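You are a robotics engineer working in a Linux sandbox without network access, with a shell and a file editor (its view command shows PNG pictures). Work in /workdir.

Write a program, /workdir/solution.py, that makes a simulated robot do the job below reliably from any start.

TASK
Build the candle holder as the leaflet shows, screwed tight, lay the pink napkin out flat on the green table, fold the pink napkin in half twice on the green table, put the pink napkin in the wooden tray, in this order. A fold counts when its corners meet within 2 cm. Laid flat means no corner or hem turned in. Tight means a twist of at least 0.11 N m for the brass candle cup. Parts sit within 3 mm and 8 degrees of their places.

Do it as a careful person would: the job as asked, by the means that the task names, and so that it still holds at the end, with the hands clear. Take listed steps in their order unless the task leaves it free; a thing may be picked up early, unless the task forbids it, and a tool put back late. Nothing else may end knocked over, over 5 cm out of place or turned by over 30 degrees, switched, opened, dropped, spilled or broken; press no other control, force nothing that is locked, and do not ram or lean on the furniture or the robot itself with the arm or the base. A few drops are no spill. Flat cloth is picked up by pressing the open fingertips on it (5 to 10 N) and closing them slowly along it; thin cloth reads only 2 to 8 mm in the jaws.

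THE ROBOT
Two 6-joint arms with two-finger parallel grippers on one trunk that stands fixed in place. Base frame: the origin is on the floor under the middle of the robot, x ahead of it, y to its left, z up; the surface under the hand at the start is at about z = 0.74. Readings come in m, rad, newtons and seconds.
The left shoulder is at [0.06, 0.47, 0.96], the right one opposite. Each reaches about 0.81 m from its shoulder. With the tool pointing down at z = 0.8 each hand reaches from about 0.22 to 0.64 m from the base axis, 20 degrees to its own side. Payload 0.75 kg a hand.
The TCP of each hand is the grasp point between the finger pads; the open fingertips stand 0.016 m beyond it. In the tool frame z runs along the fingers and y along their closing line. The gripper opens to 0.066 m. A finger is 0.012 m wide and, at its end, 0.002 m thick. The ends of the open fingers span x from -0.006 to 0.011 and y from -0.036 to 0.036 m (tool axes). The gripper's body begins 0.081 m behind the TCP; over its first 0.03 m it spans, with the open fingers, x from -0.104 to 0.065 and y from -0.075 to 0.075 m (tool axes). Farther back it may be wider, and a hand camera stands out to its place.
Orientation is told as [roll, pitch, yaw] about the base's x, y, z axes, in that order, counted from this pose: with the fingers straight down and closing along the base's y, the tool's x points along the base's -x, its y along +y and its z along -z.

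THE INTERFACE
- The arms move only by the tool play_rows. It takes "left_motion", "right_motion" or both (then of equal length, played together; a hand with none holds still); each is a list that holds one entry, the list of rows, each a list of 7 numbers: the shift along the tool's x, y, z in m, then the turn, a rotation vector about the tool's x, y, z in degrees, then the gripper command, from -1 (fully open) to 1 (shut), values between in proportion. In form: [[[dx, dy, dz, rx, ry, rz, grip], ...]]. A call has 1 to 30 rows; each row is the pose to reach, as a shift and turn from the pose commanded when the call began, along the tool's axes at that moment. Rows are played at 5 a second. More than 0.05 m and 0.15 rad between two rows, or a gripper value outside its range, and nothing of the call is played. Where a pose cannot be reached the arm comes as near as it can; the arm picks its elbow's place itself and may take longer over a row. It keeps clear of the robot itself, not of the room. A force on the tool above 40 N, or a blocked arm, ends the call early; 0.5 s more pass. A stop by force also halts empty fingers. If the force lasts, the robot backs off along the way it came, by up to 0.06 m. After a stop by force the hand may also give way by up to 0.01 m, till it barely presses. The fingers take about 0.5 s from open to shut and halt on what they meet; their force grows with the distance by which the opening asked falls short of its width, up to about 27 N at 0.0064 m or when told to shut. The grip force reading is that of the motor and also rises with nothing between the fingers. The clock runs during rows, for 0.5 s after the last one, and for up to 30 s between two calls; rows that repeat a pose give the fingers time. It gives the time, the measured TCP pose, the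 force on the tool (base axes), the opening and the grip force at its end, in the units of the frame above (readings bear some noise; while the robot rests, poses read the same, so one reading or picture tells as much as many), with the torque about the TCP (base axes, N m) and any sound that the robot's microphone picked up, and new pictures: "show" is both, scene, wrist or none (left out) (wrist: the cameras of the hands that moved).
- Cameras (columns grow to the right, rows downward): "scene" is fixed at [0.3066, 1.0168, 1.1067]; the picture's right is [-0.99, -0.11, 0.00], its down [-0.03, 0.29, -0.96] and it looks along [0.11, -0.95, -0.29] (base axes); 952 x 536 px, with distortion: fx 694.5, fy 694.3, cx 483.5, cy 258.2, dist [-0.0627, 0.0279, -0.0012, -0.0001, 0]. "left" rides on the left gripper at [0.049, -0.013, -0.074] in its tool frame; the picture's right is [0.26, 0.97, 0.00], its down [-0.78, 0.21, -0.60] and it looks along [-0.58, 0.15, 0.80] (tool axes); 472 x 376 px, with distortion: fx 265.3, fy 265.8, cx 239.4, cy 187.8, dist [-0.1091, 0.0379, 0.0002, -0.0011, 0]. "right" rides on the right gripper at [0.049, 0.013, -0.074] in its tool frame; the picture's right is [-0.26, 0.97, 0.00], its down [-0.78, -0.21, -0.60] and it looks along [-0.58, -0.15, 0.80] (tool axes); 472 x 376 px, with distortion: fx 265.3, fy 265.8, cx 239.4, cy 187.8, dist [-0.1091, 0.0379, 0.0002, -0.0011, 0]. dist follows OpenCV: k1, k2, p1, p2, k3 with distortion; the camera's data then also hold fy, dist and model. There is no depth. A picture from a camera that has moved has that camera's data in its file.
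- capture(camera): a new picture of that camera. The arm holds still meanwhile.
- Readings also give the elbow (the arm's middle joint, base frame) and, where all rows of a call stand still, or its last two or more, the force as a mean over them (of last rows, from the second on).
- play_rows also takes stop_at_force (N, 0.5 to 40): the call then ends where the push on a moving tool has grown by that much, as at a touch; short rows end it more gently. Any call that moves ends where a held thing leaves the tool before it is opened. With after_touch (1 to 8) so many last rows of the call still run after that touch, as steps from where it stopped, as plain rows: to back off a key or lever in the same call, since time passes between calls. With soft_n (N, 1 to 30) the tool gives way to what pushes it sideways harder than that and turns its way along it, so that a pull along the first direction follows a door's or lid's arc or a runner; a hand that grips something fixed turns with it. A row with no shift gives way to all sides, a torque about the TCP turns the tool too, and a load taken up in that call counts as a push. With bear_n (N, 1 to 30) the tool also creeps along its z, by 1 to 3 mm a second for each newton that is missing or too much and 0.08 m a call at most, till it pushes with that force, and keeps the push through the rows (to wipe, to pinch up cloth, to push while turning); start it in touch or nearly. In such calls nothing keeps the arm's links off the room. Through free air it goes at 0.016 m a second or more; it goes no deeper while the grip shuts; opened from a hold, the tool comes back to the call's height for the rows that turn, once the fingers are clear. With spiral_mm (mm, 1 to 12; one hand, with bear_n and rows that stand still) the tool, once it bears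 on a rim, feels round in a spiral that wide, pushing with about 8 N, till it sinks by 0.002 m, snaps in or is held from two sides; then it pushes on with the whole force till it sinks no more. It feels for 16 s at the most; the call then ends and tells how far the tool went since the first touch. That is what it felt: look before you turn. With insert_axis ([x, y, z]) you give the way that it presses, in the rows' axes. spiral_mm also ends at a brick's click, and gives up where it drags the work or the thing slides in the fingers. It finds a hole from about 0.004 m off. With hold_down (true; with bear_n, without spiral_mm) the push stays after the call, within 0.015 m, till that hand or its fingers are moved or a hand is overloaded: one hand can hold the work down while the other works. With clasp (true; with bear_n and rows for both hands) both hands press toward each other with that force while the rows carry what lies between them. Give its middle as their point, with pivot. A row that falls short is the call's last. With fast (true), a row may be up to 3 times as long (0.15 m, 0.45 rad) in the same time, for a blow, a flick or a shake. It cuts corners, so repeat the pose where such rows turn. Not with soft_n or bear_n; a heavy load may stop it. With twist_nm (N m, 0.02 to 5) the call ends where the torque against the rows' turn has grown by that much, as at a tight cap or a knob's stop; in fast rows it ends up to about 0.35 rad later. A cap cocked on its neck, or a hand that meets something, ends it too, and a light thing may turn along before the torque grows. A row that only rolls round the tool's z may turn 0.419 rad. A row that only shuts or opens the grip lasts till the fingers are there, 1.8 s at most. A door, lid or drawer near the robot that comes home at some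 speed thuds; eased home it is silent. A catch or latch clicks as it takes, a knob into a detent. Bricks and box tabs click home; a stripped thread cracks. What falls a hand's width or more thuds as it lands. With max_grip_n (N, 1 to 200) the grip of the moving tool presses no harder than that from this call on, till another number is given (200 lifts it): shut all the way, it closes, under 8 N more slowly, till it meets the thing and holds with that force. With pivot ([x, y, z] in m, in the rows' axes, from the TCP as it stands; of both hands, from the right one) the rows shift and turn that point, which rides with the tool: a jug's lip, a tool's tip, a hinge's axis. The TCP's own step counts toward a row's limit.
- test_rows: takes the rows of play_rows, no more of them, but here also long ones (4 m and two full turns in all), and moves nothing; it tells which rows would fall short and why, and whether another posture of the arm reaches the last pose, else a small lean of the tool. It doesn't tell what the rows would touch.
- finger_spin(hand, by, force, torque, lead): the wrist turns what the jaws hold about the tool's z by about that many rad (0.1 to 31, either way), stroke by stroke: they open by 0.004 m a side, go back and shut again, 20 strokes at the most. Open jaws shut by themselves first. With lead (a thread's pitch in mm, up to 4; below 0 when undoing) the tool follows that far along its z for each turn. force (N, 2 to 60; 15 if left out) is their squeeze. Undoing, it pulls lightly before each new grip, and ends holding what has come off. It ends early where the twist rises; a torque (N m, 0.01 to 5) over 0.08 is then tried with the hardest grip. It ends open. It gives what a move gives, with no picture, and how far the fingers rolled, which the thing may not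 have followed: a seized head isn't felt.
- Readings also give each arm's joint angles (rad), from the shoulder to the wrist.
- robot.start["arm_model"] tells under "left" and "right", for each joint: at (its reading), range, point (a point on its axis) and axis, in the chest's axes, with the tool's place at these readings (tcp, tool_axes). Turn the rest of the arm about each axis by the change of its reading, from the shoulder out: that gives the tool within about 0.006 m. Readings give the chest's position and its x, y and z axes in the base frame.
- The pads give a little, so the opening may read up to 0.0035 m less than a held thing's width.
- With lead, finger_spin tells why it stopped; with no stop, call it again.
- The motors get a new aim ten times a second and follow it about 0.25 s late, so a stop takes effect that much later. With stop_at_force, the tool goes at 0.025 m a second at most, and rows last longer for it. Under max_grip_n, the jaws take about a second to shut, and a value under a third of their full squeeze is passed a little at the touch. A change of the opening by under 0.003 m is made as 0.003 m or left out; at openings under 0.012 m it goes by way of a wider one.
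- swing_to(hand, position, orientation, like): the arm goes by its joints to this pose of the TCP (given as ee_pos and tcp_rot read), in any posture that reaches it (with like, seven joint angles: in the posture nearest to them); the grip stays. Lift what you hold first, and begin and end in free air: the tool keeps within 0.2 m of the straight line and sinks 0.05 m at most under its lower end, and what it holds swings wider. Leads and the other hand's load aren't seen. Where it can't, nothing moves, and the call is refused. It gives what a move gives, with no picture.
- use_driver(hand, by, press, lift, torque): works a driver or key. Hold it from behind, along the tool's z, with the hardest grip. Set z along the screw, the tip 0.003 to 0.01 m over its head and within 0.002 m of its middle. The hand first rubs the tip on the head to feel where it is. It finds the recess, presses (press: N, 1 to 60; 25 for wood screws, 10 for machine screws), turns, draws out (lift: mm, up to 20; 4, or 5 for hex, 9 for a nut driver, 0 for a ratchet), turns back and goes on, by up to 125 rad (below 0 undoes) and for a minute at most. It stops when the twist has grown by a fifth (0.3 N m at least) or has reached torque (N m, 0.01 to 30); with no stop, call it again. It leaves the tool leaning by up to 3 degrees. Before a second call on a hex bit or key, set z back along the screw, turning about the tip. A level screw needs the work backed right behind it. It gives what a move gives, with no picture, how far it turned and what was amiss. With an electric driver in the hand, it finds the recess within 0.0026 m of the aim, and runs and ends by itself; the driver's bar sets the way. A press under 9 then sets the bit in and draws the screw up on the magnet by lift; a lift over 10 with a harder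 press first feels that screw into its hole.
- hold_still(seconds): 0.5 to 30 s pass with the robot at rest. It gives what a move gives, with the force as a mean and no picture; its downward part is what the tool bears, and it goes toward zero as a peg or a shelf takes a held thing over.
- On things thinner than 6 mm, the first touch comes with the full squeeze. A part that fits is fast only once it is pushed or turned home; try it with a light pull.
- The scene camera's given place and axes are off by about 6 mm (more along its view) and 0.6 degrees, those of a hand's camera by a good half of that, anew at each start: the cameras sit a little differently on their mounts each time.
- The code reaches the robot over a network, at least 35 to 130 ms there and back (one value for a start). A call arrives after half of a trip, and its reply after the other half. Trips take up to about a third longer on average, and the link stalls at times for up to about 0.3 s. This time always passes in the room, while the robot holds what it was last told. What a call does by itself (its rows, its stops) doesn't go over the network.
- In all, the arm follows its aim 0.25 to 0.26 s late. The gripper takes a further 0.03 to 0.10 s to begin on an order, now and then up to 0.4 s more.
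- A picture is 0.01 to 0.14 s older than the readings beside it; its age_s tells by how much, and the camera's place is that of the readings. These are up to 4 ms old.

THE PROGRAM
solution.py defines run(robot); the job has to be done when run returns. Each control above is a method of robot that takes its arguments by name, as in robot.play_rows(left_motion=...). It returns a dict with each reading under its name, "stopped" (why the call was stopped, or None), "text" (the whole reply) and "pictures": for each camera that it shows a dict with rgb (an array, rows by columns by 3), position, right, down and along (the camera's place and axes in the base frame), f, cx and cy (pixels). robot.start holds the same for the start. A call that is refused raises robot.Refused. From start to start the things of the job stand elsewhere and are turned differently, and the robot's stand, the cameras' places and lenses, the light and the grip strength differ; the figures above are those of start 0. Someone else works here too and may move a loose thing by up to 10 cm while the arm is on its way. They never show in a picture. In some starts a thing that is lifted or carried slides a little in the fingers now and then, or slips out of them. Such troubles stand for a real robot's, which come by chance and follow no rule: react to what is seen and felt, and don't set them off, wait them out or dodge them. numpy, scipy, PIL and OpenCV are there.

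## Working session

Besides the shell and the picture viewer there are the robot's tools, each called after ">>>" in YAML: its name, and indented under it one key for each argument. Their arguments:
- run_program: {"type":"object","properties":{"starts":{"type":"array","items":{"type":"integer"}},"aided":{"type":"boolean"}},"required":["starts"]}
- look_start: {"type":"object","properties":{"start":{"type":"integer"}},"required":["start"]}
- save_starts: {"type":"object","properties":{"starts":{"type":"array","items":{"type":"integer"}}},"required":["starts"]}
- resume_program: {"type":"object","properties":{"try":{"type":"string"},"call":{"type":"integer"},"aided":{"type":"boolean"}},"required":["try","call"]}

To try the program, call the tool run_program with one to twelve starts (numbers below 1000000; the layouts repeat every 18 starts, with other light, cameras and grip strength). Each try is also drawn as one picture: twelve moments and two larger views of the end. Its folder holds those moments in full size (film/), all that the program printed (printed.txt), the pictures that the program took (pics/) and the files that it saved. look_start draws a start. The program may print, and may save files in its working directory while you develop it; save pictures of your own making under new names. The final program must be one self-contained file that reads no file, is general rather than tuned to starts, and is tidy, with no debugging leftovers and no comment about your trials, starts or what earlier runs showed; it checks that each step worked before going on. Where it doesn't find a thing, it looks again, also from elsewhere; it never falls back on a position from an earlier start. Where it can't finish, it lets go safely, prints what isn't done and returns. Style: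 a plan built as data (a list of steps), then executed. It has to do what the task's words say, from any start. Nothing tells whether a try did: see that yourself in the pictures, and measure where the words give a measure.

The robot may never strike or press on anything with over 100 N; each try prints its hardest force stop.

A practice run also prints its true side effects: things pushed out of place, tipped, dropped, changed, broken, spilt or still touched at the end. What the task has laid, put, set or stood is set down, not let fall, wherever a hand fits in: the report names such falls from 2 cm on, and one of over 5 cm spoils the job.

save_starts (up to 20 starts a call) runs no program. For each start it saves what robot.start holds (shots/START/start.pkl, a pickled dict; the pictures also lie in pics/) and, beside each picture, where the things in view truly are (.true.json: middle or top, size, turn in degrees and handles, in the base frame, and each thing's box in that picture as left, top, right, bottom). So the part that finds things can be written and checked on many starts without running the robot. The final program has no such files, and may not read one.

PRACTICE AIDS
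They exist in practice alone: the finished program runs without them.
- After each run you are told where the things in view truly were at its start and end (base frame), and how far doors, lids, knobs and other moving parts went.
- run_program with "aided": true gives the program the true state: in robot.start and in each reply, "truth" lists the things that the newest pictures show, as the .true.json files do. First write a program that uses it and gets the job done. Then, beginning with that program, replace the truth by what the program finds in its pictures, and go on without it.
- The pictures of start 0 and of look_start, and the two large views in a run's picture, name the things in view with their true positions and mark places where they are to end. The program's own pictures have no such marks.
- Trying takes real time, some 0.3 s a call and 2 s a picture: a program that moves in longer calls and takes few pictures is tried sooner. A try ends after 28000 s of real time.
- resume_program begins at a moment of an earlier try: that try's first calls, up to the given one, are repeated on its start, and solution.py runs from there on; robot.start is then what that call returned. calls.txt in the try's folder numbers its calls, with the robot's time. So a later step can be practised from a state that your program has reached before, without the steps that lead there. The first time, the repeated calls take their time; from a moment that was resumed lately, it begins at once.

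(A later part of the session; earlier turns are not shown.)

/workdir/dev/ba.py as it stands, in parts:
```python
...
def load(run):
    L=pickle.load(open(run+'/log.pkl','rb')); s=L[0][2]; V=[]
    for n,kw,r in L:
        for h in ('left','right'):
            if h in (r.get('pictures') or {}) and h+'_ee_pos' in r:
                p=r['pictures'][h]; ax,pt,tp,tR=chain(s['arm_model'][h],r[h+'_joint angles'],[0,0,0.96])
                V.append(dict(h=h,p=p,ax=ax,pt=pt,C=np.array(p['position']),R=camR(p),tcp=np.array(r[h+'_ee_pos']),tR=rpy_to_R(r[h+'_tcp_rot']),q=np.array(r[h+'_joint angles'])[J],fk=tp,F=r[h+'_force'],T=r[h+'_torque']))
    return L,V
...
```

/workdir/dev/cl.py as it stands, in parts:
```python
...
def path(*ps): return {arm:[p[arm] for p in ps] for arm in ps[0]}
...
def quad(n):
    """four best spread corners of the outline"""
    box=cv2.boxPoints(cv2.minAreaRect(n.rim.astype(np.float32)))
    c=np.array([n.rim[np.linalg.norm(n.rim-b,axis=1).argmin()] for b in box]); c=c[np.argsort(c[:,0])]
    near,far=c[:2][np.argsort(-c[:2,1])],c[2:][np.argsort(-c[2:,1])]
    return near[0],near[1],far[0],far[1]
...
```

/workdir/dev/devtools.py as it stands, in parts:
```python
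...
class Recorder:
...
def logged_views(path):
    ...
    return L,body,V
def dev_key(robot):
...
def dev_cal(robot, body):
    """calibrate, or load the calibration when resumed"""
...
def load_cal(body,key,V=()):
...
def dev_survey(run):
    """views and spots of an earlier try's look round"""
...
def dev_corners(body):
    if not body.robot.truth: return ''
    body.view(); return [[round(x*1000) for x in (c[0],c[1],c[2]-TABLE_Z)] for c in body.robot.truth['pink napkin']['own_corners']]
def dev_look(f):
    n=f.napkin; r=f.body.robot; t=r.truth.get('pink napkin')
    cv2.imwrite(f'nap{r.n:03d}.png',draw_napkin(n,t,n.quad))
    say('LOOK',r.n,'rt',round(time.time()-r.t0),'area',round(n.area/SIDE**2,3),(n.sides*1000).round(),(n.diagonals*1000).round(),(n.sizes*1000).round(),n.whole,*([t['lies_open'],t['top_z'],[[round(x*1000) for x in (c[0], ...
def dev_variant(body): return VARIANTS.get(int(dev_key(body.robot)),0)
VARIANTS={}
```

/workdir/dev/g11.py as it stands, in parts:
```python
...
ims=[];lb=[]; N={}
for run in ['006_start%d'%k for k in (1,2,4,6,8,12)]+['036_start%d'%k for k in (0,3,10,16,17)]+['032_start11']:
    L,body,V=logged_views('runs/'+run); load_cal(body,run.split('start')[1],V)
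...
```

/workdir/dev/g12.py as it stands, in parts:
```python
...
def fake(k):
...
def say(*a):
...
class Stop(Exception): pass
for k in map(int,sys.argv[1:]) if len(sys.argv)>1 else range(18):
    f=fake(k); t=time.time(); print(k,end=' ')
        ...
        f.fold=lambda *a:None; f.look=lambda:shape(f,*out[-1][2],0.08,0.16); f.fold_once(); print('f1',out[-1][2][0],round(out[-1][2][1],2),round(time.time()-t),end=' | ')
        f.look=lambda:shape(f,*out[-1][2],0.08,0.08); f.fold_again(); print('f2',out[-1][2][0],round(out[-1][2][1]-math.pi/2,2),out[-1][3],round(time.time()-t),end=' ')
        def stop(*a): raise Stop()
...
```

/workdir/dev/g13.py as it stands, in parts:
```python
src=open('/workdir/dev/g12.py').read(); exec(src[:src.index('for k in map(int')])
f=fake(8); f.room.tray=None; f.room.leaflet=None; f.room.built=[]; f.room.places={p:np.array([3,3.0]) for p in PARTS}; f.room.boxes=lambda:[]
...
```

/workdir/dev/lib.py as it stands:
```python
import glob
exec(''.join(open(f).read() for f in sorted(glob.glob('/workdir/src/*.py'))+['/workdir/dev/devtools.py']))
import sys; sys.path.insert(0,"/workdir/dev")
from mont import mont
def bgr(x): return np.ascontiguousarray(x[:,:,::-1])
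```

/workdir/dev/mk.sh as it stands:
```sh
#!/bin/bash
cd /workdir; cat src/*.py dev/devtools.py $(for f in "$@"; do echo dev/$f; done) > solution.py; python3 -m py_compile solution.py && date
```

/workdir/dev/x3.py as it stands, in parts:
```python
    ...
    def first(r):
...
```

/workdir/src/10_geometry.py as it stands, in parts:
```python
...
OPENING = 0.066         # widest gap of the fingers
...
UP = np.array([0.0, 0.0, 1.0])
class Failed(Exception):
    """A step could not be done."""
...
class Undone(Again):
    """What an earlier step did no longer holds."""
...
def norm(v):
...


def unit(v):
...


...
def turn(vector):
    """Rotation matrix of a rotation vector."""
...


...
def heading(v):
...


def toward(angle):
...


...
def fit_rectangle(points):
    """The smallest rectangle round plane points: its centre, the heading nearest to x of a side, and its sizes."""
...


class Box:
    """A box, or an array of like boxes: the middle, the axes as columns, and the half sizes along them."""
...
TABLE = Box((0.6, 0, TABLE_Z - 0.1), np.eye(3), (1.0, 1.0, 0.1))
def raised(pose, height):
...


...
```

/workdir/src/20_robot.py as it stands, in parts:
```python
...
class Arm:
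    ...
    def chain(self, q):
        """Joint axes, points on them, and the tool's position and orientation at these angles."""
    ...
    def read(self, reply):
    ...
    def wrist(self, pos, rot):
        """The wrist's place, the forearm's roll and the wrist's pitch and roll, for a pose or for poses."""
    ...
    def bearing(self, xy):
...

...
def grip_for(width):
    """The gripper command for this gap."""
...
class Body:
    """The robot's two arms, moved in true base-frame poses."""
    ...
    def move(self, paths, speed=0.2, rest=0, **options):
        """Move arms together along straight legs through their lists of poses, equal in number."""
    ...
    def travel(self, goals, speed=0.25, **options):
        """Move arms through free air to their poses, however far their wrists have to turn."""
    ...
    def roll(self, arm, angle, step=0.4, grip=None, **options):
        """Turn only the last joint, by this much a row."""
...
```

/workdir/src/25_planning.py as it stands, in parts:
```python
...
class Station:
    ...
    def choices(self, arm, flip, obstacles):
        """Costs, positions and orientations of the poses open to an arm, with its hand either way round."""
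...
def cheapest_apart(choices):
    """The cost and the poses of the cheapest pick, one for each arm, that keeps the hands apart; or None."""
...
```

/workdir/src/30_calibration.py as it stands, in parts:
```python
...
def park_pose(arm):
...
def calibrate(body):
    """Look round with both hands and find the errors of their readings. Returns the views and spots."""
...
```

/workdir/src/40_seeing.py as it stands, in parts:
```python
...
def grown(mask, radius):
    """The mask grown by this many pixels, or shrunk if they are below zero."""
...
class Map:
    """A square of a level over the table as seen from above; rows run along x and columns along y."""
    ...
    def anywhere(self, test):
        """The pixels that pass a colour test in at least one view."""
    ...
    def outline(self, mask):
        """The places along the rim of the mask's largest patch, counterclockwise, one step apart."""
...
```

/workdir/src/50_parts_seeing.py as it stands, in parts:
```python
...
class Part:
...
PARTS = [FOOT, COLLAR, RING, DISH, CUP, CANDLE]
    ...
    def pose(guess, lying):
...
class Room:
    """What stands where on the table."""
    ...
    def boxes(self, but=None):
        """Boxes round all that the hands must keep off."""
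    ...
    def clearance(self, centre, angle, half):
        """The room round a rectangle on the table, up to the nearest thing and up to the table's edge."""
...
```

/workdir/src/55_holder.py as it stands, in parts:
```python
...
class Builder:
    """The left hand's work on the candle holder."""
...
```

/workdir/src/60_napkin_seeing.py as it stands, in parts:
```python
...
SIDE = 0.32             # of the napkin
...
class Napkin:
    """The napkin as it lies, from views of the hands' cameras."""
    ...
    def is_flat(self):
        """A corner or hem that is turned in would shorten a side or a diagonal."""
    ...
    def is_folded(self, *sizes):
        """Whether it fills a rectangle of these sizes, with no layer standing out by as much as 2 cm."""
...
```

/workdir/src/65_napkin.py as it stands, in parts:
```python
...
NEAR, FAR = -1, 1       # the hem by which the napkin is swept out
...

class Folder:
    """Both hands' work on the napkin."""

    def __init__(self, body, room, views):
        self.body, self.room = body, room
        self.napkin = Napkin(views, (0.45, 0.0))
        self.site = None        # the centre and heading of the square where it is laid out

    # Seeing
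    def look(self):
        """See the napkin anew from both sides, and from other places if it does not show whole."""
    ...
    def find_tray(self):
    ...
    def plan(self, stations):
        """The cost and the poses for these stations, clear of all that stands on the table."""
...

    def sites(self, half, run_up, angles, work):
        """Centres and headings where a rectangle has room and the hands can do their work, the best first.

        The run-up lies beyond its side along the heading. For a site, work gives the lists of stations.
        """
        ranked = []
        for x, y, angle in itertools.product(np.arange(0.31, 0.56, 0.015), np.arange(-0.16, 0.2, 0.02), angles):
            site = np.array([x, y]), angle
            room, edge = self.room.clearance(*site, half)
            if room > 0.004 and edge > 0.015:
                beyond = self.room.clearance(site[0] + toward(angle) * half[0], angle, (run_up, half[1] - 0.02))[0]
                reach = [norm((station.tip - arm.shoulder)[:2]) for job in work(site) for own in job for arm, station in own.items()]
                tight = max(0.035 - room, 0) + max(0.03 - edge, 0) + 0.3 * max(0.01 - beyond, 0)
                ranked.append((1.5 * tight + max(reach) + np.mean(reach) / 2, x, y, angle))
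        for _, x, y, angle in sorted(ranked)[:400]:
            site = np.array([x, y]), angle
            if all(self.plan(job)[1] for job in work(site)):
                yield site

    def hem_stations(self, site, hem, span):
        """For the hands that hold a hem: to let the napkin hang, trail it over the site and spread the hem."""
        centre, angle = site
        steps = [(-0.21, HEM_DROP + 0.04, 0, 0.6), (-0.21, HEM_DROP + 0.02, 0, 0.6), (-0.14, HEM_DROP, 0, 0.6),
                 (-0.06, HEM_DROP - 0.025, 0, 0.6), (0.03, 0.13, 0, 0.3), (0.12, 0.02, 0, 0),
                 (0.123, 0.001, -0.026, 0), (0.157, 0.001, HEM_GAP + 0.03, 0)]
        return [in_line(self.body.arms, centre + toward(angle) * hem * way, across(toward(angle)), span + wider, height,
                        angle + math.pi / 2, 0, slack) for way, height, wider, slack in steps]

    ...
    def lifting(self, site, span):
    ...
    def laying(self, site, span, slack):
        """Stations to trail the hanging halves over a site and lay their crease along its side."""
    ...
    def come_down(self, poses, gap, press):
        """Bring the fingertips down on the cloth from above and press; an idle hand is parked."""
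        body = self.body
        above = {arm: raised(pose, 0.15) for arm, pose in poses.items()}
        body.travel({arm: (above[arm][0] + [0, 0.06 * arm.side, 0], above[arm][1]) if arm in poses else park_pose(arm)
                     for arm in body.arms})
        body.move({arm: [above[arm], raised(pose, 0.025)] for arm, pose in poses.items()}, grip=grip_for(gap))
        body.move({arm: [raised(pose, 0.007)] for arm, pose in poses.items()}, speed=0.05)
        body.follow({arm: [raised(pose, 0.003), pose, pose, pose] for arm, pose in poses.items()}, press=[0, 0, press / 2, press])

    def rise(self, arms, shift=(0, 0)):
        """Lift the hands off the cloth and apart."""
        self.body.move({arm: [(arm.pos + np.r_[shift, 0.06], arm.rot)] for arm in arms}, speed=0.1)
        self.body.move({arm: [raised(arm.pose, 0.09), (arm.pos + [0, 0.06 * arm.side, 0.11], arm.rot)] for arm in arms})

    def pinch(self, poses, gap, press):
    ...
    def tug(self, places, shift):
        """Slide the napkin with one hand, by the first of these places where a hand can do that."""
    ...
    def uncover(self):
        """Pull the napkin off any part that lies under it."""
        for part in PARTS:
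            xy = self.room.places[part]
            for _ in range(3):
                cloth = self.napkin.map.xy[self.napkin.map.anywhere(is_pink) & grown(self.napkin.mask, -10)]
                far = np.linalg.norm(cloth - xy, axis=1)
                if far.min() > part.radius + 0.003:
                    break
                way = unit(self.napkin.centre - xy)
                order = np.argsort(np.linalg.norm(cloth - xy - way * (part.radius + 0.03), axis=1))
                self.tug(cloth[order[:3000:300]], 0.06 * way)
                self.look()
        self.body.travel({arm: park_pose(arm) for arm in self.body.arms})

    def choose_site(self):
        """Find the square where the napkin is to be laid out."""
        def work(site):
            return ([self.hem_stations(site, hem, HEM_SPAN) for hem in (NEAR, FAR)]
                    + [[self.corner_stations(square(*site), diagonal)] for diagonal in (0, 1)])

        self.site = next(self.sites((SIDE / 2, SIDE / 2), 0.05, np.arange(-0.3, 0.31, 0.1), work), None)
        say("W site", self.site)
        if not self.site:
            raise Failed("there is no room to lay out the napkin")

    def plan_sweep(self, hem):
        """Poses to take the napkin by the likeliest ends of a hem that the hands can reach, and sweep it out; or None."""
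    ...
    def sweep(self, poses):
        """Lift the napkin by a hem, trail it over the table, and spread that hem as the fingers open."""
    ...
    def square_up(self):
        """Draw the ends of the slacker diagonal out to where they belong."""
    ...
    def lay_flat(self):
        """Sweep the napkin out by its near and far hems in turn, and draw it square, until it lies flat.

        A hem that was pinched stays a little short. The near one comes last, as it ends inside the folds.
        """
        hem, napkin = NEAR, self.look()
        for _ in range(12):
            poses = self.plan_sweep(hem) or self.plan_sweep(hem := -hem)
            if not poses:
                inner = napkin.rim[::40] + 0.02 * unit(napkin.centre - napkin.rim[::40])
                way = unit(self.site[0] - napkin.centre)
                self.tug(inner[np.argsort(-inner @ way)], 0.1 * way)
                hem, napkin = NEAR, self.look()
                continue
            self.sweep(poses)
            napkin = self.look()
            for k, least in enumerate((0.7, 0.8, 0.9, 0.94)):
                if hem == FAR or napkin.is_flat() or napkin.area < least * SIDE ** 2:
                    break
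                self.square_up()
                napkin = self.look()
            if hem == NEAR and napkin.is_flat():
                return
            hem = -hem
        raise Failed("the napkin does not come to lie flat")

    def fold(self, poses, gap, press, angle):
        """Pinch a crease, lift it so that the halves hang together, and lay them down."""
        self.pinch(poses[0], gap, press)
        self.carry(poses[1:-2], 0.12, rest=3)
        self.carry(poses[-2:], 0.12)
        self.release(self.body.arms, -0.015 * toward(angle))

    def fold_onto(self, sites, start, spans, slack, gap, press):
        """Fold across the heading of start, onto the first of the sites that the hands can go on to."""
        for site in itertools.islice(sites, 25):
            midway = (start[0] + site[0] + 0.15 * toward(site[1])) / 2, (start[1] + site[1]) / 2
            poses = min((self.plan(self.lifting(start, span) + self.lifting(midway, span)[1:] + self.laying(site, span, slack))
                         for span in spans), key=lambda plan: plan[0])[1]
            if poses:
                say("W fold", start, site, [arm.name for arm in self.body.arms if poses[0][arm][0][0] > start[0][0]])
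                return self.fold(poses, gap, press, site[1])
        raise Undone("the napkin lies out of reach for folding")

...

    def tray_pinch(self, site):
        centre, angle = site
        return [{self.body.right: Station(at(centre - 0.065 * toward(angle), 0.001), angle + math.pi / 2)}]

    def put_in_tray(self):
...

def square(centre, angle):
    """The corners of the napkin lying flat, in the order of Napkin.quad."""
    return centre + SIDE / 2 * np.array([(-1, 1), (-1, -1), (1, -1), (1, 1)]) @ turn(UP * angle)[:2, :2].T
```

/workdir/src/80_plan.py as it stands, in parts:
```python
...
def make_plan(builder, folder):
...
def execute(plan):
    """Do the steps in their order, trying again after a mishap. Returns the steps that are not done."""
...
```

```bash
cd /workdir && python3 - <<'E'
p='src/65_napkin.py'; s=open(p).read()
old=s[s.index('    def sites(self'):s.index('    def hem_stations')]
new='''    def sites(self, half, run_up, easiest, work):
        """Centres and headings where a rectangle has room and the hands can do their work, the best first.

        The run-up lies beyond its side along the heading. The search starts from the sites that suit the
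        arms best, each as x, y and heading. For a site, work gives the lists of stations that must be in reach.
        """
        ranked = []
        for (x, y, angle), dx, dy, swing in itertools.product(easiest, range(-2, 8), range(-5, 9), range(-2, 3)):
            site = np.array([x + 0.0125 * dx, y + 0.016 * dy]), angle + 0.1 * swing
            room, edge = self.room.clearance(*site, half)
            if room > 0.004 and edge > 0.015:
                beyond = self.room.clearance(site[0] + toward(site[1]) * half[0], site[1], (run_up, half[1] - 0.02))[0]
                tight = max(0.035 - room, 0) + max(0.03 - edge, 0) + 0.3 * max(0.01 - beyond, 0)
                ranked.append((tight + 0.007 * norm([dx, dy, swing]), site))
        for _, site in sorted(ranked, key=lambda entry: entry[0])[:250]:
            if all(self.plan(job[::-1])[1] for job in work(site)):
                yield site

'''
s=s.replace(old,new)
s=s.replace("self.sites((SIDE / 2, SIDE / 2), 0.05, np.arange(-0.3, 0.31, 0.1), work)","self.sites((SIDE / 2, SIDE / 2), 0.05, [(0.412, 0, 0)], work)")
old=s[s.index('    def fold_onto(self'):s.index('    def tray_pinch')]
new='''    def plan_fold(self, start, span, sites, slack):
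        """Poses to fold across the heading of start, onto the first site that the hands can go on to; and its heading."""
        for site in itertools.islice(sites, 20):
            midway = (start[0] + site[0] + 0.15 * toward(site[1])) / 2, (start[1] + site[1]) / 2
            poses = self.plan(self.lifting(start, span) + self.lifting(midway, span)[1:] + self.laying(site, span, slack))[1]
            if poses:
                say("W fold", start, site, span)
                return poses, site[1]
        raise Undone("the napkin lies out of reach for folding")

    def fold_once(self):
        """Fold the far half onto the near one, and lay them aslant, so that both hands reach the next crease."""
        def work(site):
            second = self.lifting((site[0] + [0.008, 0], site[1] + math.pi / 2), math.copysign(SIDE / 2 - 0.032, -site[1]))
            return [second, self.laying(site, SIDE - 0.032, 0)]

        if not self.napkin.is_flat():
            raise Undone("the napkin does not lie flat")
        near_left, near_right, far_right, far_left = quad = self.napkin.quad
        line = (near_left + far_left - near_right - far_right) / 2
        sites = self.sites((SIDE / 4, SIDE / 2), 0.06, [(0.425, -0.065, -0.3), (0.425, 0.08, 0.3)], work)
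        self.fold(*self.plan_fold((quad.mean(0), heading(line) - math.pi / 2), norm(line) - 0.032, sites, 0), 0.045, 7)
        if not self.look().is_folded(SIDE / 2, SIDE):
            raise Undone("the halves of the napkin do not meet")

    def fold_again(self):
        """Fold both layers in half, with the new crease toward the tray."""
        napkin = self.napkin
        if not napkin.is_folded(SIDE / 2, SIDE) or napkin.sizes[0] > napkin.sizes[1]:
            raise Undone("the napkin does not lie folded in half")
        angle = napkin.angle + math.pi / 2
        start = napkin.middle + 0.003 * toward(angle), angle
        span = min((napkin.sizes[0] - 0.032) * np.array([1, -1]), key=lambda span: self.plan(self.lifting(start, span))[0])
        easiest = (0.385, -0.07, math.pi / 2 - 0.35) if span > 0 else (0.385, 0.1, math.pi / 2 + 0.5)
        sites = self.sites((SIDE / 4, SIDE / 4), 0.07, [easiest], lambda site: [self.laying(site, span, 0.45), self.tray_pinch(site)])
        self.fold(*self.plan_fold(start, span, sites, 0.45), OPENING, 10)
        if not self.look().is_folded(SIDE / 2, SIDE / 2):
            raise Undone("the quarters of the napkin do not meet")

'''
s=s.replace(old,new).replace("def fold(self, poses, gap, press, angle):","def fold(self, poses, angle, gap, press):")
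open(p,'w').write(s)
E
sed -i "s/out\[-1\]\[3\],round/round(out[-1][3],2),round/" dev/g12.py
export OMP_NUM_THREADS=1; (python3 dev/g12.py 0 1 2 3 4 5 6 7 8 > v/o1.txt 2>&1 & python3 dev/g12.py 9 10 11 12 13 14 15 16 17 > v/o2.txt 2>&1; wait); cat v/o1.txt v/o2.txt
```

```text
0 site [0.412 0.   ] 0.0 [0.043 0.035] 1 | [True, True] f1 [ 0.425 -0.065] -0.3 3 | f2 [ 0.385 -0.07 ] -0.35 0.13 4 111111
1 site [0.462 0.   ] 0.0 [0.047 0.035] 1 | [True, True] f1 [0.425 0.08 ] 0.3 2 | f2 [0.3975 0.1   ] 0.4 -0.13 3 111111
2 site [0.412 0.   ] 0.0 [0.039 0.035] 1 | [True, True] f1 [0.425 0.08 ] 0.3 3 | f2 [0.385 0.1  ] 0.5 -0.13 4 111111
3 site [0.462 0.   ] 0.0 [0.055 0.035] 1 | [True, True] f1 [ 0.425 -0.065] -0.3 3 | f2 [ 0.3975 -0.07  ] -0.35 0.13 4 111111
4 site [0.412 0.064] 0.0 [0.033 0.035] 1 | [True, True] f1 [0.425 0.08 ] 0.3 4 | f2 [0.385 0.1  ] 0.5 -0.13 5 111111
5 site [0.4495 0.016 ] 0.0 [0.049 0.023] 1 | [True, True] f1 [0.425 0.08 ] 0.3 3 | f2 [0.3975 0.1   ] 0.4 -0.13 4 111111
6 site [ 0.3995 -0.032 ] 0.2 [0.02  0.044] 1 | [True, True] f1 [0.425 0.08 ] 0.3 2 | f2 [0.385 0.1  ] 0.5 -0.13 3 111111
7 site [0.4495 0.032 ] 0.0 [0.034 0.023] 1 | [True, True] f1 [0.425 0.08 ] 0.3 3 | f2 [0.3975 0.1   ] 0.4 -0.13 4 111111
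8 site [0.412 0.   ] 0.0 [0.07  0.035] 1 | [True, True] f1 [ 0.425 -0.065] -0.3 3 | f2 [ 0.385 -0.07 ] -0.35 0.13 4 111111
9 site [0.4495 0.    ] 0.0 [0.061 0.023] 1 | [True, True] f1 [ 0.425 -0.065] -0.3 5 | f2 [ 0.3975 -0.07  ] -0.35 0.13 6 111111
10 site [0.4995 0.    ] 0.0 [0.086 0.023] 1 | [True, True] f1 [0.45 0.08] 0.1 2 | f2 [0.4475 0.1   ] 0.3 -0.13 3 111111
11 site [0.412 0.   ] 0.0 [0.07  0.035] 1 | [True, True] f1 [0.425 0.08 ] 0.3 4 | f2 [0.385 0.1  ] 0.5 -0.13 5 111111
12 site [0.412 0.112] 0.0 [0.04  0.035] 1 | [True, True] f1 [0.425 0.08 ] 0.3 3 | f2 [0.385 0.1  ] 0.5 -0.13 4 111111
13 site [0.412 0.112] 0.0 [0.039 0.035] 1 | [True, True] f1 [0.425 0.112] 0.2 2 | f2 [0.385 0.1  ] 0.5 -0.13 3 111111
14 site [0.462 0.048] 0.0 [0.032 0.035] 1 | [True, True] f1 [0.425 0.08 ] 0.3 2 | f2 [0.3975 0.1   ] 0.4 -0.13 3 111111
15 site [0.462 0.032] 0.0 [0.045 0.035] 1 | [True, True] f1 [0.425 0.08 ] 0.3 2 | f2 [0.3975 0.1   ] 0.4 -0.13 3 111111
16 site [0.462 0.   ] 0.0 [0.079 0.035] 1 | [True, True] f1 [0.425 0.08 ] 0.3 3 | f2 [0.3975 0.1   ] 0.4 -0.13 4 111111
17 site [0.3995 0.    ] 0.0 [0.04  0.073] 1 | [True, True] f1 [0.425 0.08 ] 0.3 3 | f2 [0.385 0.1  ] 0.5 -0.13 4 111111
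```

```bash
cd /workdir && python3 - <<'E'
p='src/65_napkin.py'; s=open(p).read()
s=s.replace('''        self.napkin = Napkin(views, (0.45, 0.0))
''','''        self.napkin = Napkin(views, room.map.outline(grown(room.map.anywhere(is_pink) & ~room.map.anywhere(is_table), 2)).mean(0), 0.18)
        self.hem = NEAR         # by which it is swept out next
''')
s=s.replace('''        body = self.body
        above = {arm: raised(pose, 0.15) for arm, pose in poses.items()}
        body.travel({arm: (above[arm][0] + [0, 0.06 * arm.side, 0], above[arm][1]) if arm in poses else park_pose(arm)
                     for arm in body.arms})
        body.move({arm: [above[arm], raised(pose, 0.025)] for arm, pose in poses.items()}, grip=grip_for(gap))
''','''        body = self.body
        body.travel({arm: drawn_back(arm, poses[arm], 0.16, 0.07) if arm in poses else park_pose(arm) for arm in body.arms})
        body.move({arm: [drawn_back(arm, pose, 0.14, 0.02), raised(pose, 0.025)] for arm, pose in poses.items()}, grip=grip_for(gap))
''')
s=s.replace('''        self.body.move({arm: [(arm.pos + np.r_[shift, 0.06], arm.rot)] for arm in arms}, speed=0.1)
        self.body.move({arm: [raised(arm.pose, 0.09), (arm.pos + [0, 0.06 * arm.side, 0.11], arm.rot)] for arm in arms})
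''','''        self.body.move({arm: [(arm.pos + np.r_[shift, 0.05], arm.rot)] for arm in arms}, speed=0.1)
        self.body.move({arm: [drawn_back(arm, arm.pose, 0.09, 0.02), drawn_back(arm, arm.pose, 0.11, 0.07)] for arm in arms})
''')
s=s.replace('''class Folder:''','''def drawn_back(arm, pose, height, way):
    """A pose raised, and moved toward the arm's shoulder."""
    return pose[0] + np.r_[-way * toward(arm.bearing(pose[0])), height], pose[1]


def square(centre, angle):
    """The corners of the napkin lying flat, in the order of Napkin.quad."""
    return centre + SIDE / 2 * np.array([(-1, 1), (-1, -1), (1, -1), (1, 1)]) @ turn(UP * angle)[:2, :2].T


class Folder:''')
s=s[:s.rindex('def square(centre')]
s=s.replace("grown(self.napkin.mask, -10)]","grown(self.napkin.mask, -5)]")
old=s[s.index("        hem, napkin = NEAR, self.look()\n        for _ in range(12)"):s.index('    def fold(self')]
new='''        napkin = self.look()
        for _ in range(12):
            hem = self.hem
            poses = self.plan_sweep(hem) or self.plan_sweep(hem := -hem)
            if not poses:
                inner = napkin.rim[::40] + 0.02 * unit(napkin.centre - napkin.rim[::40])
                way = unit(self.site[0] - napkin.centre)
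                self.tug(inner[np.argsort(-inner @ way)], 0.1 * way)
                napkin = self.look()
                continue
            self.sweep(poses)
            self.hem, napkin = -hem, self.look()
            for least in (0.75, 0.82, 0.9, 0.93):
                if hem == FAR or napkin.is_flat() or napkin.area < least * SIDE ** 2:
                    break
                self.square_up()
                napkin = self.look()
            if hem == NEAR and napkin.is_flat():
                return
        raise Failed("the napkin does not come to lie flat")

'''
s=s.replace(old,new)
open(p,'w').write(s)
E
cat >> dev/devtools.py <<'E'
def dev_save(robot,room,b,f):
    d=dict(places={p.name:v for p,v in room.places.items()},built=[p.name for p in room.built],leaflet=room.leaflet and (room.leaflet.middle,room.leaflet.axes,room.leaflet.half),tray=room.tray,edge=room.edge,space=room.space,level=b.level,site=f.site,hem=f.hem,centre=f.napkin.centre)
    pickle.dump(d,open(f'state{robot.n:03d}.pkl','wb'))
def dev_restore(body,path):
    d=pickle.load(open('/workdir/runs/'+path,'rb')); P={p.name:p for p in PARTS}
    room=Room.__new__(Room); room.places={P[n]:v for n,v in d['places'].items()}; room.built=[P[n] for n in d['built']]; room.leaflet=d['leaflet'] and Box(*d['leaflet'])
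    room.tray,room.edge,room.space=d['tray'],d['edge'],d['space']; room.map=Map.__new__(Map); room.map.step=0.004; room.map.xy=np.array([-0.1,-0.55])+0.004*np.stack(np.mgrid[:300,:300],-1)
    b=Builder(body,room); b.level=d['level']; f=Folder.__new__(Folder); f.body,f.room,f.site,f.hem=body,room,d['site'],d['hem']; f.napkin=Napkin.__new__(Napkin); f.napkin.centre=d['centre']
    return room,b,f
def dev_execute(robot,room,b,f,plan,limit=1e9):
    def wrap_(step,act=None):
        act=step.action
        def go():
            dev_save(robot,room,b,f); act()
        step.action=go
    for s in plan: wrap_(s)
    robot.limit=limit
    try: left=execute(plan)
    except Late: left=['late']
    say('W LEFT',left); print('left:',left[:1],'rt',round(time.time()-robot.t0))
class Late(Exception): pass
E
python3 - <<'E'
p='/workdir/dev/devtools.py'; s=open(p).read()
s=s.replace("def dev_look(f):\n","def dev_look(f):\n").replace("def dev_variant(body)","    if time.time()-r.t0>r.__dict__.get('limit',1e9): raise Late()\ndef dev_variant(body)")
open(p,'w').write(s)
E
cat > dev/z1.py <<'E'
VARIANTS={0:0,2:1,3:2,4:3,6:4,8:5,10:0,11:2,12:1,13:4,15:3,17:5}
def run(robot):
    robot=Recorder(robot); body=Body(robot)
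    views,spots,share,unsure=calibrate(body)
    if os.path.exists('.link'): pickle.dump([(a.offsets,a.mount,a.shift,a.table) for a in body.arms],open(f'/workdir/dev/cal/{dev_key(robot)}.pkl','wb'))
    room=Room(views,spots); b=Builder(body,room); f=Folder(body,room,views); del views
    plan=make_plan(b,f)
    if dev_key(robot)=='11' or os.environ.get('CLOTH'): plan=plan[:1]+plan[9:]
    dev_execute(robot,room,b,f,plan,4800)
    body.travel({arm: park_pose(arm) for arm in body.arms})
E
cat > dev/z0.py <<'E'
def run(robot):
    robot=Recorder(robot); body=Body(robot); dev_cal(robot,body)
    views,spots=dev_survey(os.environ['RUN']); room=Room(views,spots); f=Folder(body,room,views); b=Builder(body,room)
    say('W napkin',f.napkin.centre,f.napkin.area/SIDE**2,room.tray)
    body.move({arm:[park_pose(arm)] for arm in body.arms})
    f.uncover(); room.built=list(PARTS); room.places={p:np.array([0.4,room.tray[0][1]+0.72]) for p in PARTS}
    f.choose_site(); f.look(); p=f.plan_sweep(NEAR); say('W',bool(p)); f.sweep(p); f.look()
    def shape(c,a,hx,hy):
        n=Napkin.__new__(Napkin); n.quad=c+np.array([(-1,1),(-1,-1),(1,-1),(1,1)])*(hx,hy)@turn(UP*a)[:2,:2].T; n.area=4*hx*hy; n.middle,n.angle,n.sizes=fit_rectangle(n.quad); n.centre=c
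        n.rim=np.concatenate([np.linspace(p,q,int(norm(p-q)*1000),endpoint=False) for p,q in zip(n.quad,np.roll(n.quad,-1,0))]); n.corners=[]; n.map=Map.__new__(Map); n.map.step=0.001
        f.napkin=n; return n
    shape(*f.site,0.15,0.155); f.sweep(f.plan_sweep(FAR)); f.look(); shape(*f.site,0.15,0.155); f.square_up(); f.look(); shape(*f.site,0.16,0.16)
    look=f.look; pf=f.plan_fold; S=[]
    def plan_fold(start,span,sites,slack):
        s=next(sites); S.append(s); return pf(start,span,itertools.chain([s],sites),slack)
    f.plan_fold=plan_fold; f.look=lambda:(look(),shape(*S[-1],0.08,0.16))[1]; f.fold_once()
    f.look=lambda:(look(),shape(*S[-1],0.08,0.08))[1]; f.fold_again(); f.find_tray()
    try: f.put_in_tray()
    except Again as e: say('W',e)
    import resource; say('W mem',resource.getrusage(0).ru_maxrss/1000)
E
dev/mk.sh z0.py; for r in 036_start3 006_start6; do RUN=$r python3 dev/fake.py $r 2,3,5,6,8,9,17,19,21,22 2>&1 | grep -E '!!!|Error|^W|File|LOOK' | grep -v carried | cut -c1-170; done
```

```text
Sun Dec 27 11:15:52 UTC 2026
W napkin [ 0.4498 -0.0362] 0.2588671875 (array([ 0.4282, -0.3942]), -0.1973954973674907)
W site (array([0.462, 0.   ]), 0.0)
LOOK 32 rt 17 area 0.275 [172. 169. 182. 136.] [190. 269.] [196. 245.] True 0.28 0.801 [[499, -12, 1], [526, -81, 13], [409, -156, 1], [419, 48, 1]]
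W sweep -1 352 [0.4158 0.0458] [ 0.4345 -0.1214]
W True
W pinch [-1, 0] [0.002, 0.002] [0.002, 0.002]
LOOK 53 rt 18 area 0.275 [174. 169. 181. 136.] [191. 269.] [195. 246.] True 0.28 0.801 [[499, -12, 1], [526, -81, 13], [409, -156, 1], [419, 48, 1]]
W sweep 1 308 [0.602 0.133] [ 0.602 -0.123]
W pinch [-1, 0] [0.002, 0.002] [0.002, 0.002]
LOOK 73 rt 19 area 0.275 [172. 170. 180. 137.] [190. 269.] [195. 245.] True 0.28 0.801 [[499, -12, 1], [526, -81, 13], [409, -156, 1], [419, 48, 1]]
W square 1 0.2 (array([0.462, 0.   ]), 0.0)
LOOK 83 rt 20 area 0.275 [173. 170. 181. 136.] [190. 269.] [195. 244.] True 0.28 0.801 [[499, -12, 1], [526, -81, 13], [409, -156, 1], [419, 48, 1]]
W fold (array([0.462, 0.   ]), 0.0) (array([ 0.425, -0.065]), -0.3) 0.28800000000000003
W pinch [-1, 0] [0.002, 0.002] [0.002, 0.002]
LOOK 100 rt 23 area 0.274 [172. 169. 181. 136.] [190. 269.] [195. 245.] True 0.28 0.801 [[499, -12, 1], [526, -81, 13], [409, -156, 1], [419, 48, 1]]
W fold (array([ 0.4259, -0.0621]), 1.2707962900035414) (array([ 0.3975, -0.07  ]), 1.3207963267948966) 0.12799998474121094
W pinch [-1, 0] [0.002, 0.002] [0.002, 0.002]
LOOK 117 rt 24 area 0.274 [172. 169. 180. 137.] [190. 268.] [196. 244.] True 0.28 0.801 [[499, -12, 1], [526, -81, 13], [409, -156, 1], [419, 48, 1]]
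W tray None
  File "/workdir/dev/fake.py", line 58, in <module>
  File "<string>", line 2289, in run_
  File "<string>", line 1782, in find_tray
W napkin [ 0.4249 -0.0227] 0.27189453124999996 (array([ 0.4234, -0.3909]), -0.02906081328910816)
W tug [ 0.4355 -0.0021] [-0.0267 -0.0538]
LOOK 38 rt 15 area 0.243 [168.  93. 147. 201.] [200. 217.] [202. 202.] True 0.27 0.8 [[476, 1, 0], [490, -53, 12], [463, -104, 12], [350, 53, 1]]
W tug [ 0.4399 -0.0037] [-0.0219 -0.0559]
LOOK 48 rt 15 area 0.244 [167.  95. 146. 201.] [200. 217.] [202. 202.] True 0.27 0.8 [[476, 1, 0], [490, -53, 12], [463, -104, 12], [350, 53, 1]]
W tug [ 0.4398 -0.0039] [-0.0219 -0.0559]
LOOK 58 rt 16 area 0.241 [168.  94. 147. 201.] [200. 217.] [201. 200.] True 0.27 0.8 [[476, 1, 0], [490, -53, 12], [463, -104, 12], [350, 53, 1]]
W site (array([ 0.3995, -0.032 ]), 0.2)
LOOK 62 rt 18 area 0.244 [168.  94. 147. 200.] [200. 217.] [202. 201.] True 0.27 0.8 [[476, 1, 0], [490, -53, 12], [463, -104, 12], [350, 53, 1]]
W False
  File "/workdir/dev/fake.py", line 58, in <module>
  File "<string>", line 2279, in run_
  File "<string>", line 1952, in sweep
TypeError: 'NoneType' object is not subscriptable
```

```bash
cd /workdir && cat > dev/g14.py <<'E'
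src=open('/workdir/dev/g12.py').read(); exec(src[:src.index('for k in map(int')])
def why(f,st):
    arms=list(st[0]); boxes=[TABLE]+[Box(box.middle, box.axes, box.half + 0.008) for box in f.room.boxes()]
    for flips in itertools.product((1,-1),repeat=len(arms)):
        picks=[cheapest_apart([s[a].choices(a,fl,boxes) for a,fl in zip(arms,flips)]) for s in st]
        print('   ',flips,[[round(float(a.wrist(*p)[5]),1) for a,p in zip(arms,k[1])] if k else None for k in picks])
for run in ['006_start%d'%k for k in (1,2,4,6,8,12)]+['036_start%d'%k for k in (0,3,10,16,17)]+['032_start11']:
    k=int(run.split('start')[1]); L,b,V=logged_views('runs/'+run); load_cal(b,k,V)
    vs=[v for v in V if v.arm and 0<v.n<28]; T={}
    for v in V[::-1]: T.update(v.truth)
    f=fake(k); f.choose_site(); f.napkin=Napkin(vs,T['pink napkin']['centre'][:2],0.2)
    calls=[]; plan=f.plan; f.plan=lambda st:(calls.append(st),plan(st))[1]
    p=f.plan_sweep(NEAR); print(run,bool(p),len(calls),[[round(math.acos(-q[1][2,2]),1) for q in own.values()] for own in p] if p else '')
    if len(calls)>2: why(f,calls[0]); why(f,calls[1])
E
OMP_NUM_THREADS=1 python3 dev/g14.py 2>&1 | cut -c1-200
```

```text
006_start1 True 2 [[0.5, 0.0], [0.0, 0.0], [0.5, 0.3], [1.0, 1.0], [0.9, 0.9], [0.6, 0.6], [0.2, 0.2], [0.0, 0.0], [0.0, 0.0], [0.0, 0.0], [0.0, 0.0]]
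006_start2 True 6 [[0.1, 0.5], [0.0, 0.0], [0.3, 0.2], [0.8, 0.8], [0.8, 0.8], [0.5, 0.5], [0.2, 0.2], [0.0, 0.0], [0.0, 0.0], [0.0, 0.0], [0.0, 0.0]]
    (1, 1) [[2.0, 2.2]]
    (1, -1) [[2.0, -1.6]]
    (-1, 1) [[-1.0, 2.2]]
    (-1, -1) [[-1.0, -1.6]]
    (1, 1) [[2.0, 2.2], [1.7, -2.8], [2.4, -2.4], [2.2, -2.2], [2.3, -2.3], [2.5, -2.5], [2.4, -2.4], [2.3, -2.3], [2.0, -2.0], None, [2.2, -2.2]]
    (1, -1) [[2.0, -1.6], [1.7, 0.3], [2.4, 0.7], [2.2, 0.9], [2.3, 0.8], [2.5, 0.8], [2.4, 0.8], [2.3, 0.9], [2.0, 1.0], None, [2.2, 1.0]]
    (-1, 1) [[-1.0, 2.2], [-1.4, -2.8], [-0.8, -2.4], [-0.9, -2.2], [-0.8, -2.3], [-0.8, -2.5], [-0.8, -2.4], [-0.9, -2.3], [-1.0, -2.0], None, [-1.0, -2.2]]
    (-1, -1) [[-1.0, -1.6], [-1.4, 0.3], [-0.8, 0.7], [-0.9, 0.9], [-0.8, 0.8], [-0.8, 0.8], [-0.8, 0.8], [-0.9, 0.9], [-1.0, 1.0], None, [-1.0, 1.0]]
006_start4 True 2 [[0.0, 0.5], [0.0, 0.0], [0.0, 0.2], [0.6, 0.9], [0.6, 0.9], [0.2, 0.6], [0.0, 0.3], [0.0, 0.0], [0.0, 0.0], [0.0, 0.0], [0.0, 0.0]]
006_start6 True 7 [[0.4, 0.1], [0.0, 0.0], [0.2, 0.3], [0.6, 0.8], [0.6, 0.8], [0.4, 0.5], [0.1, 0.1], [0.0, 0.0], [0.1, 0.0], [0.2, 0.0], [0.6, 0.0]]
    (1, 1) [None]
    (1, -1) [None]
    (-1, 1) [None]
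    (-1, -1) [None]
    (1, 1) [None]
    (1, -1) [None]
    (-1, 1) [None]
    (-1, -1) [None]
006_start8 True 40 [[0.0, 0.3], [0.0, 0.0], [0.4, 0.0], [0.8, 0.8], [0.8, 0.8], [0.4, 0.4], [0.1, 0.1], [0.0, 0.0], [0.1, 0.0], [0.0, 0.0], [0.1, 0.0]]
    (1, 1) [None]
    (1, -1) [None]
    (-1, 1) [[-0.7, 2.5]]
    (-1, -1) [None]
    (1, 1) [None, [1.8, -2.7], [2.3, -2.5], [2.3, -2.3], [2.3, -2.3], [2.4, -2.4], [2.4, -2.4], [2.3, -2.3], [2.0, -2.0], [2.1, -2.1], [2.2, -2.2]]
    (1, -1) [None, [1.8, 0.4], [2.3, 0.6], [2.3, 0.9], [2.3, 0.8], [2.4, 0.7], [2.4, 0.7], [2.3, 0.8], [2.0, 1.0], [2.1, 1.0], [2.2, 1.0]]
    (-1, 1) [[-0.7, 2.5], [-1.3, -2.7], [-0.8, -2.5], [-0.9, -2.3], [-0.8, -2.3], [-0.7, -2.4], [-0.7, -2.4], [-0.8, -2.3], [-1.0, -2.0], [-1.0, -2.1], [-1.0, -2.2]]
    (-1, -1) [None, [-1.3, 0.4], [-0.8, 0.6], [-0.9, 0.9], [-0.8, 0.8], [-0.7, 0.7], [-0.7, 0.7], [-0.8, 0.8], [-1.0, 1.0], [-1.0, 1.0], [-1.0, 1.0]]
006_start12 True 2 [[0.3, 0.0], [0.1, 0.1], [0.0, 0.5], [0.5, 1.2], [0.5, 1.1], [0.2, 0.7], [0.0, 0.4], [0.1, 0.0], [0.1, 0.0], [0.0, 0.0], [0.1, 0.0]]
036_start0 True 46 [[0.3, 0.2], [0.3, 0.1], [0.4, 0.0], [0.8, 0.8], [0.8, 0.8], [0.4, 0.4], [0.1, 0.1], [0.0, 0.0], [0.0, 0.0], [0.0, 0.0], [0.0, 0.0]]
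    (1, 1) [None]
    (1, -1) [None]
    (-1, 1) [[-1.0, 2.4]]
    (-1, -1) [[-1.0, -2.2]]
    (1, 1) [None, [1.6, -2.9], [2.3, -2.5], [2.4, -2.4], [2.3, -2.3], [2.4, -2.4], [2.4, -2.4], [2.3, -2.3], [2.0, -2.0], [2.1, -2.1], [2.2, -2.2]]
    (1, -1) [None, [1.6, 0.3], [2.3, 0.6], [2.4, 0.9], [2.3, 0.8], [2.4, 0.8], [2.4, 0.8], [2.3, 0.8], [2.0, 1.0], [2.1, 1.0], [2.2, 1.0]]
    (-1, 1) [[-1.0, 2.4], [-1.5, -2.9], [-0.8, -2.5], [-0.9, -2.4], [-0.8, -2.3], [-0.8, -2.4], [-0.8, -2.4], [-0.8, -2.3], [-1.0, -2.0], [-1.0, -2.1], [-1.0, -2.2]]
    (-1, -1) [[-1.0, -2.2], [-1.5, 0.3], [-0.8, 0.6], [-0.9, 0.9], [-0.8, 0.8], [-0.8, 0.8], [-0.8, 0.8], [-0.8, 0.8], [-1.0, 1.0], [-1.0, 1.0], [-1.0, 1.0]]
036_start3 True 4 [[0.5, 0.0], [0.0, 0.0], [0.4, 0.3], [1.0, 1.0], [0.9, 1.0], [0.6, 0.7], [0.2, 0.3], [0.0, 0.0], [0.1, 0.0], [0.1, 0.0], [0.1, 0.0]]
    (1, 1) [None]
    (1, -1) [None]
    (-1, 1) [None]
    (-1, -1) [None]
    (1, 1) [None]
    (1, -1) [None]
    (-1, 1) [None]
    (-1, -1) [None]
036_start10 True 2 [[0.5, 0.0], [0.2, 0.0], [0.6, 0.3], [1.2, 1.2], [1.2, 1.2], [0.8, 0.8], [0.4, 0.4], [0.0, 0.0], [0.0, 0.0], [0.0, 0.0], [0.0, 0.0]]
036_start16 True 2 [[0.6, 0.0], [0.0, 0.0], [0.4, 0.2], [1.0, 1.0], [0.9, 0.9], [0.6, 0.6], [0.2, 0.2], [0.0, 0.0], [0.0, 0.0], [0.0, 0.0], [0.0, 0.0]]
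036_start17 False 61 
    (1, 1) [[2.7, 2.4]]
    (1, -1) [None]
    (-1, 1) [[-0.5, 2.2]]
    (-1, -1) [None]
    (1, 1) [[2.7, 2.4], [1.8, -2.3], [2.4, -2.4], [2.5, -2.5], [2.4, -2.4], [2.5, -2.5], [2.4, -2.4], [2.3, -2.3], [2.0, -2.0], [2.2, -2.2], [2.3, -2.3]]
    (1, -1) [None, [1.8, 0.7], [2.4, 0.8], [2.5, 0.8], [2.4, 0.7], [2.5, 0.7], [2.4, 0.7], [2.3, 0.8], [2.0, 1.0], [2.2, 1.0], [2.3, 1.0]]
    (-1, 1) [[-0.5, 2.2], [-1.2, -2.3], [-0.8, -2.4], [-0.8, -2.5], [-0.7, -2.4], [-0.7, -2.5], [-0.7, -2.4], [-0.8, -2.3], [-1.0, -2.0], [-1.0, -2.2], [-1.0, -2.3]]
    (-1, -1) [None, [-1.2, 0.7], [-0.8, 0.8], [-0.8, 0.8], [-0.7, 0.7], [-0.7, 0.7], [-0.7, 0.7], [-0.8, 0.8], [-1.0, 1.0], [-1.0, 1.0], [-1.0, 1.0]]
032_start11 True 7 [[0.2, 0.5], [0.0, 0.0], [0.2, 0.2], [0.8, 0.8], [0.8, 0.8], [0.4, 0.4], [0.1, 0.1], [0.0, 0.0], [0.0, 0.0], [0.0, 0.0], [0.0, 0.0]]
    (1, 1) [None]
    (1, -1) [None]
    (-1, 1) [None]
    (-1, -1) [None]
    (1, 1) [None]
    (1, -1) [None]
    (-1, 1) [None]
    (-1, -1) [None]
```

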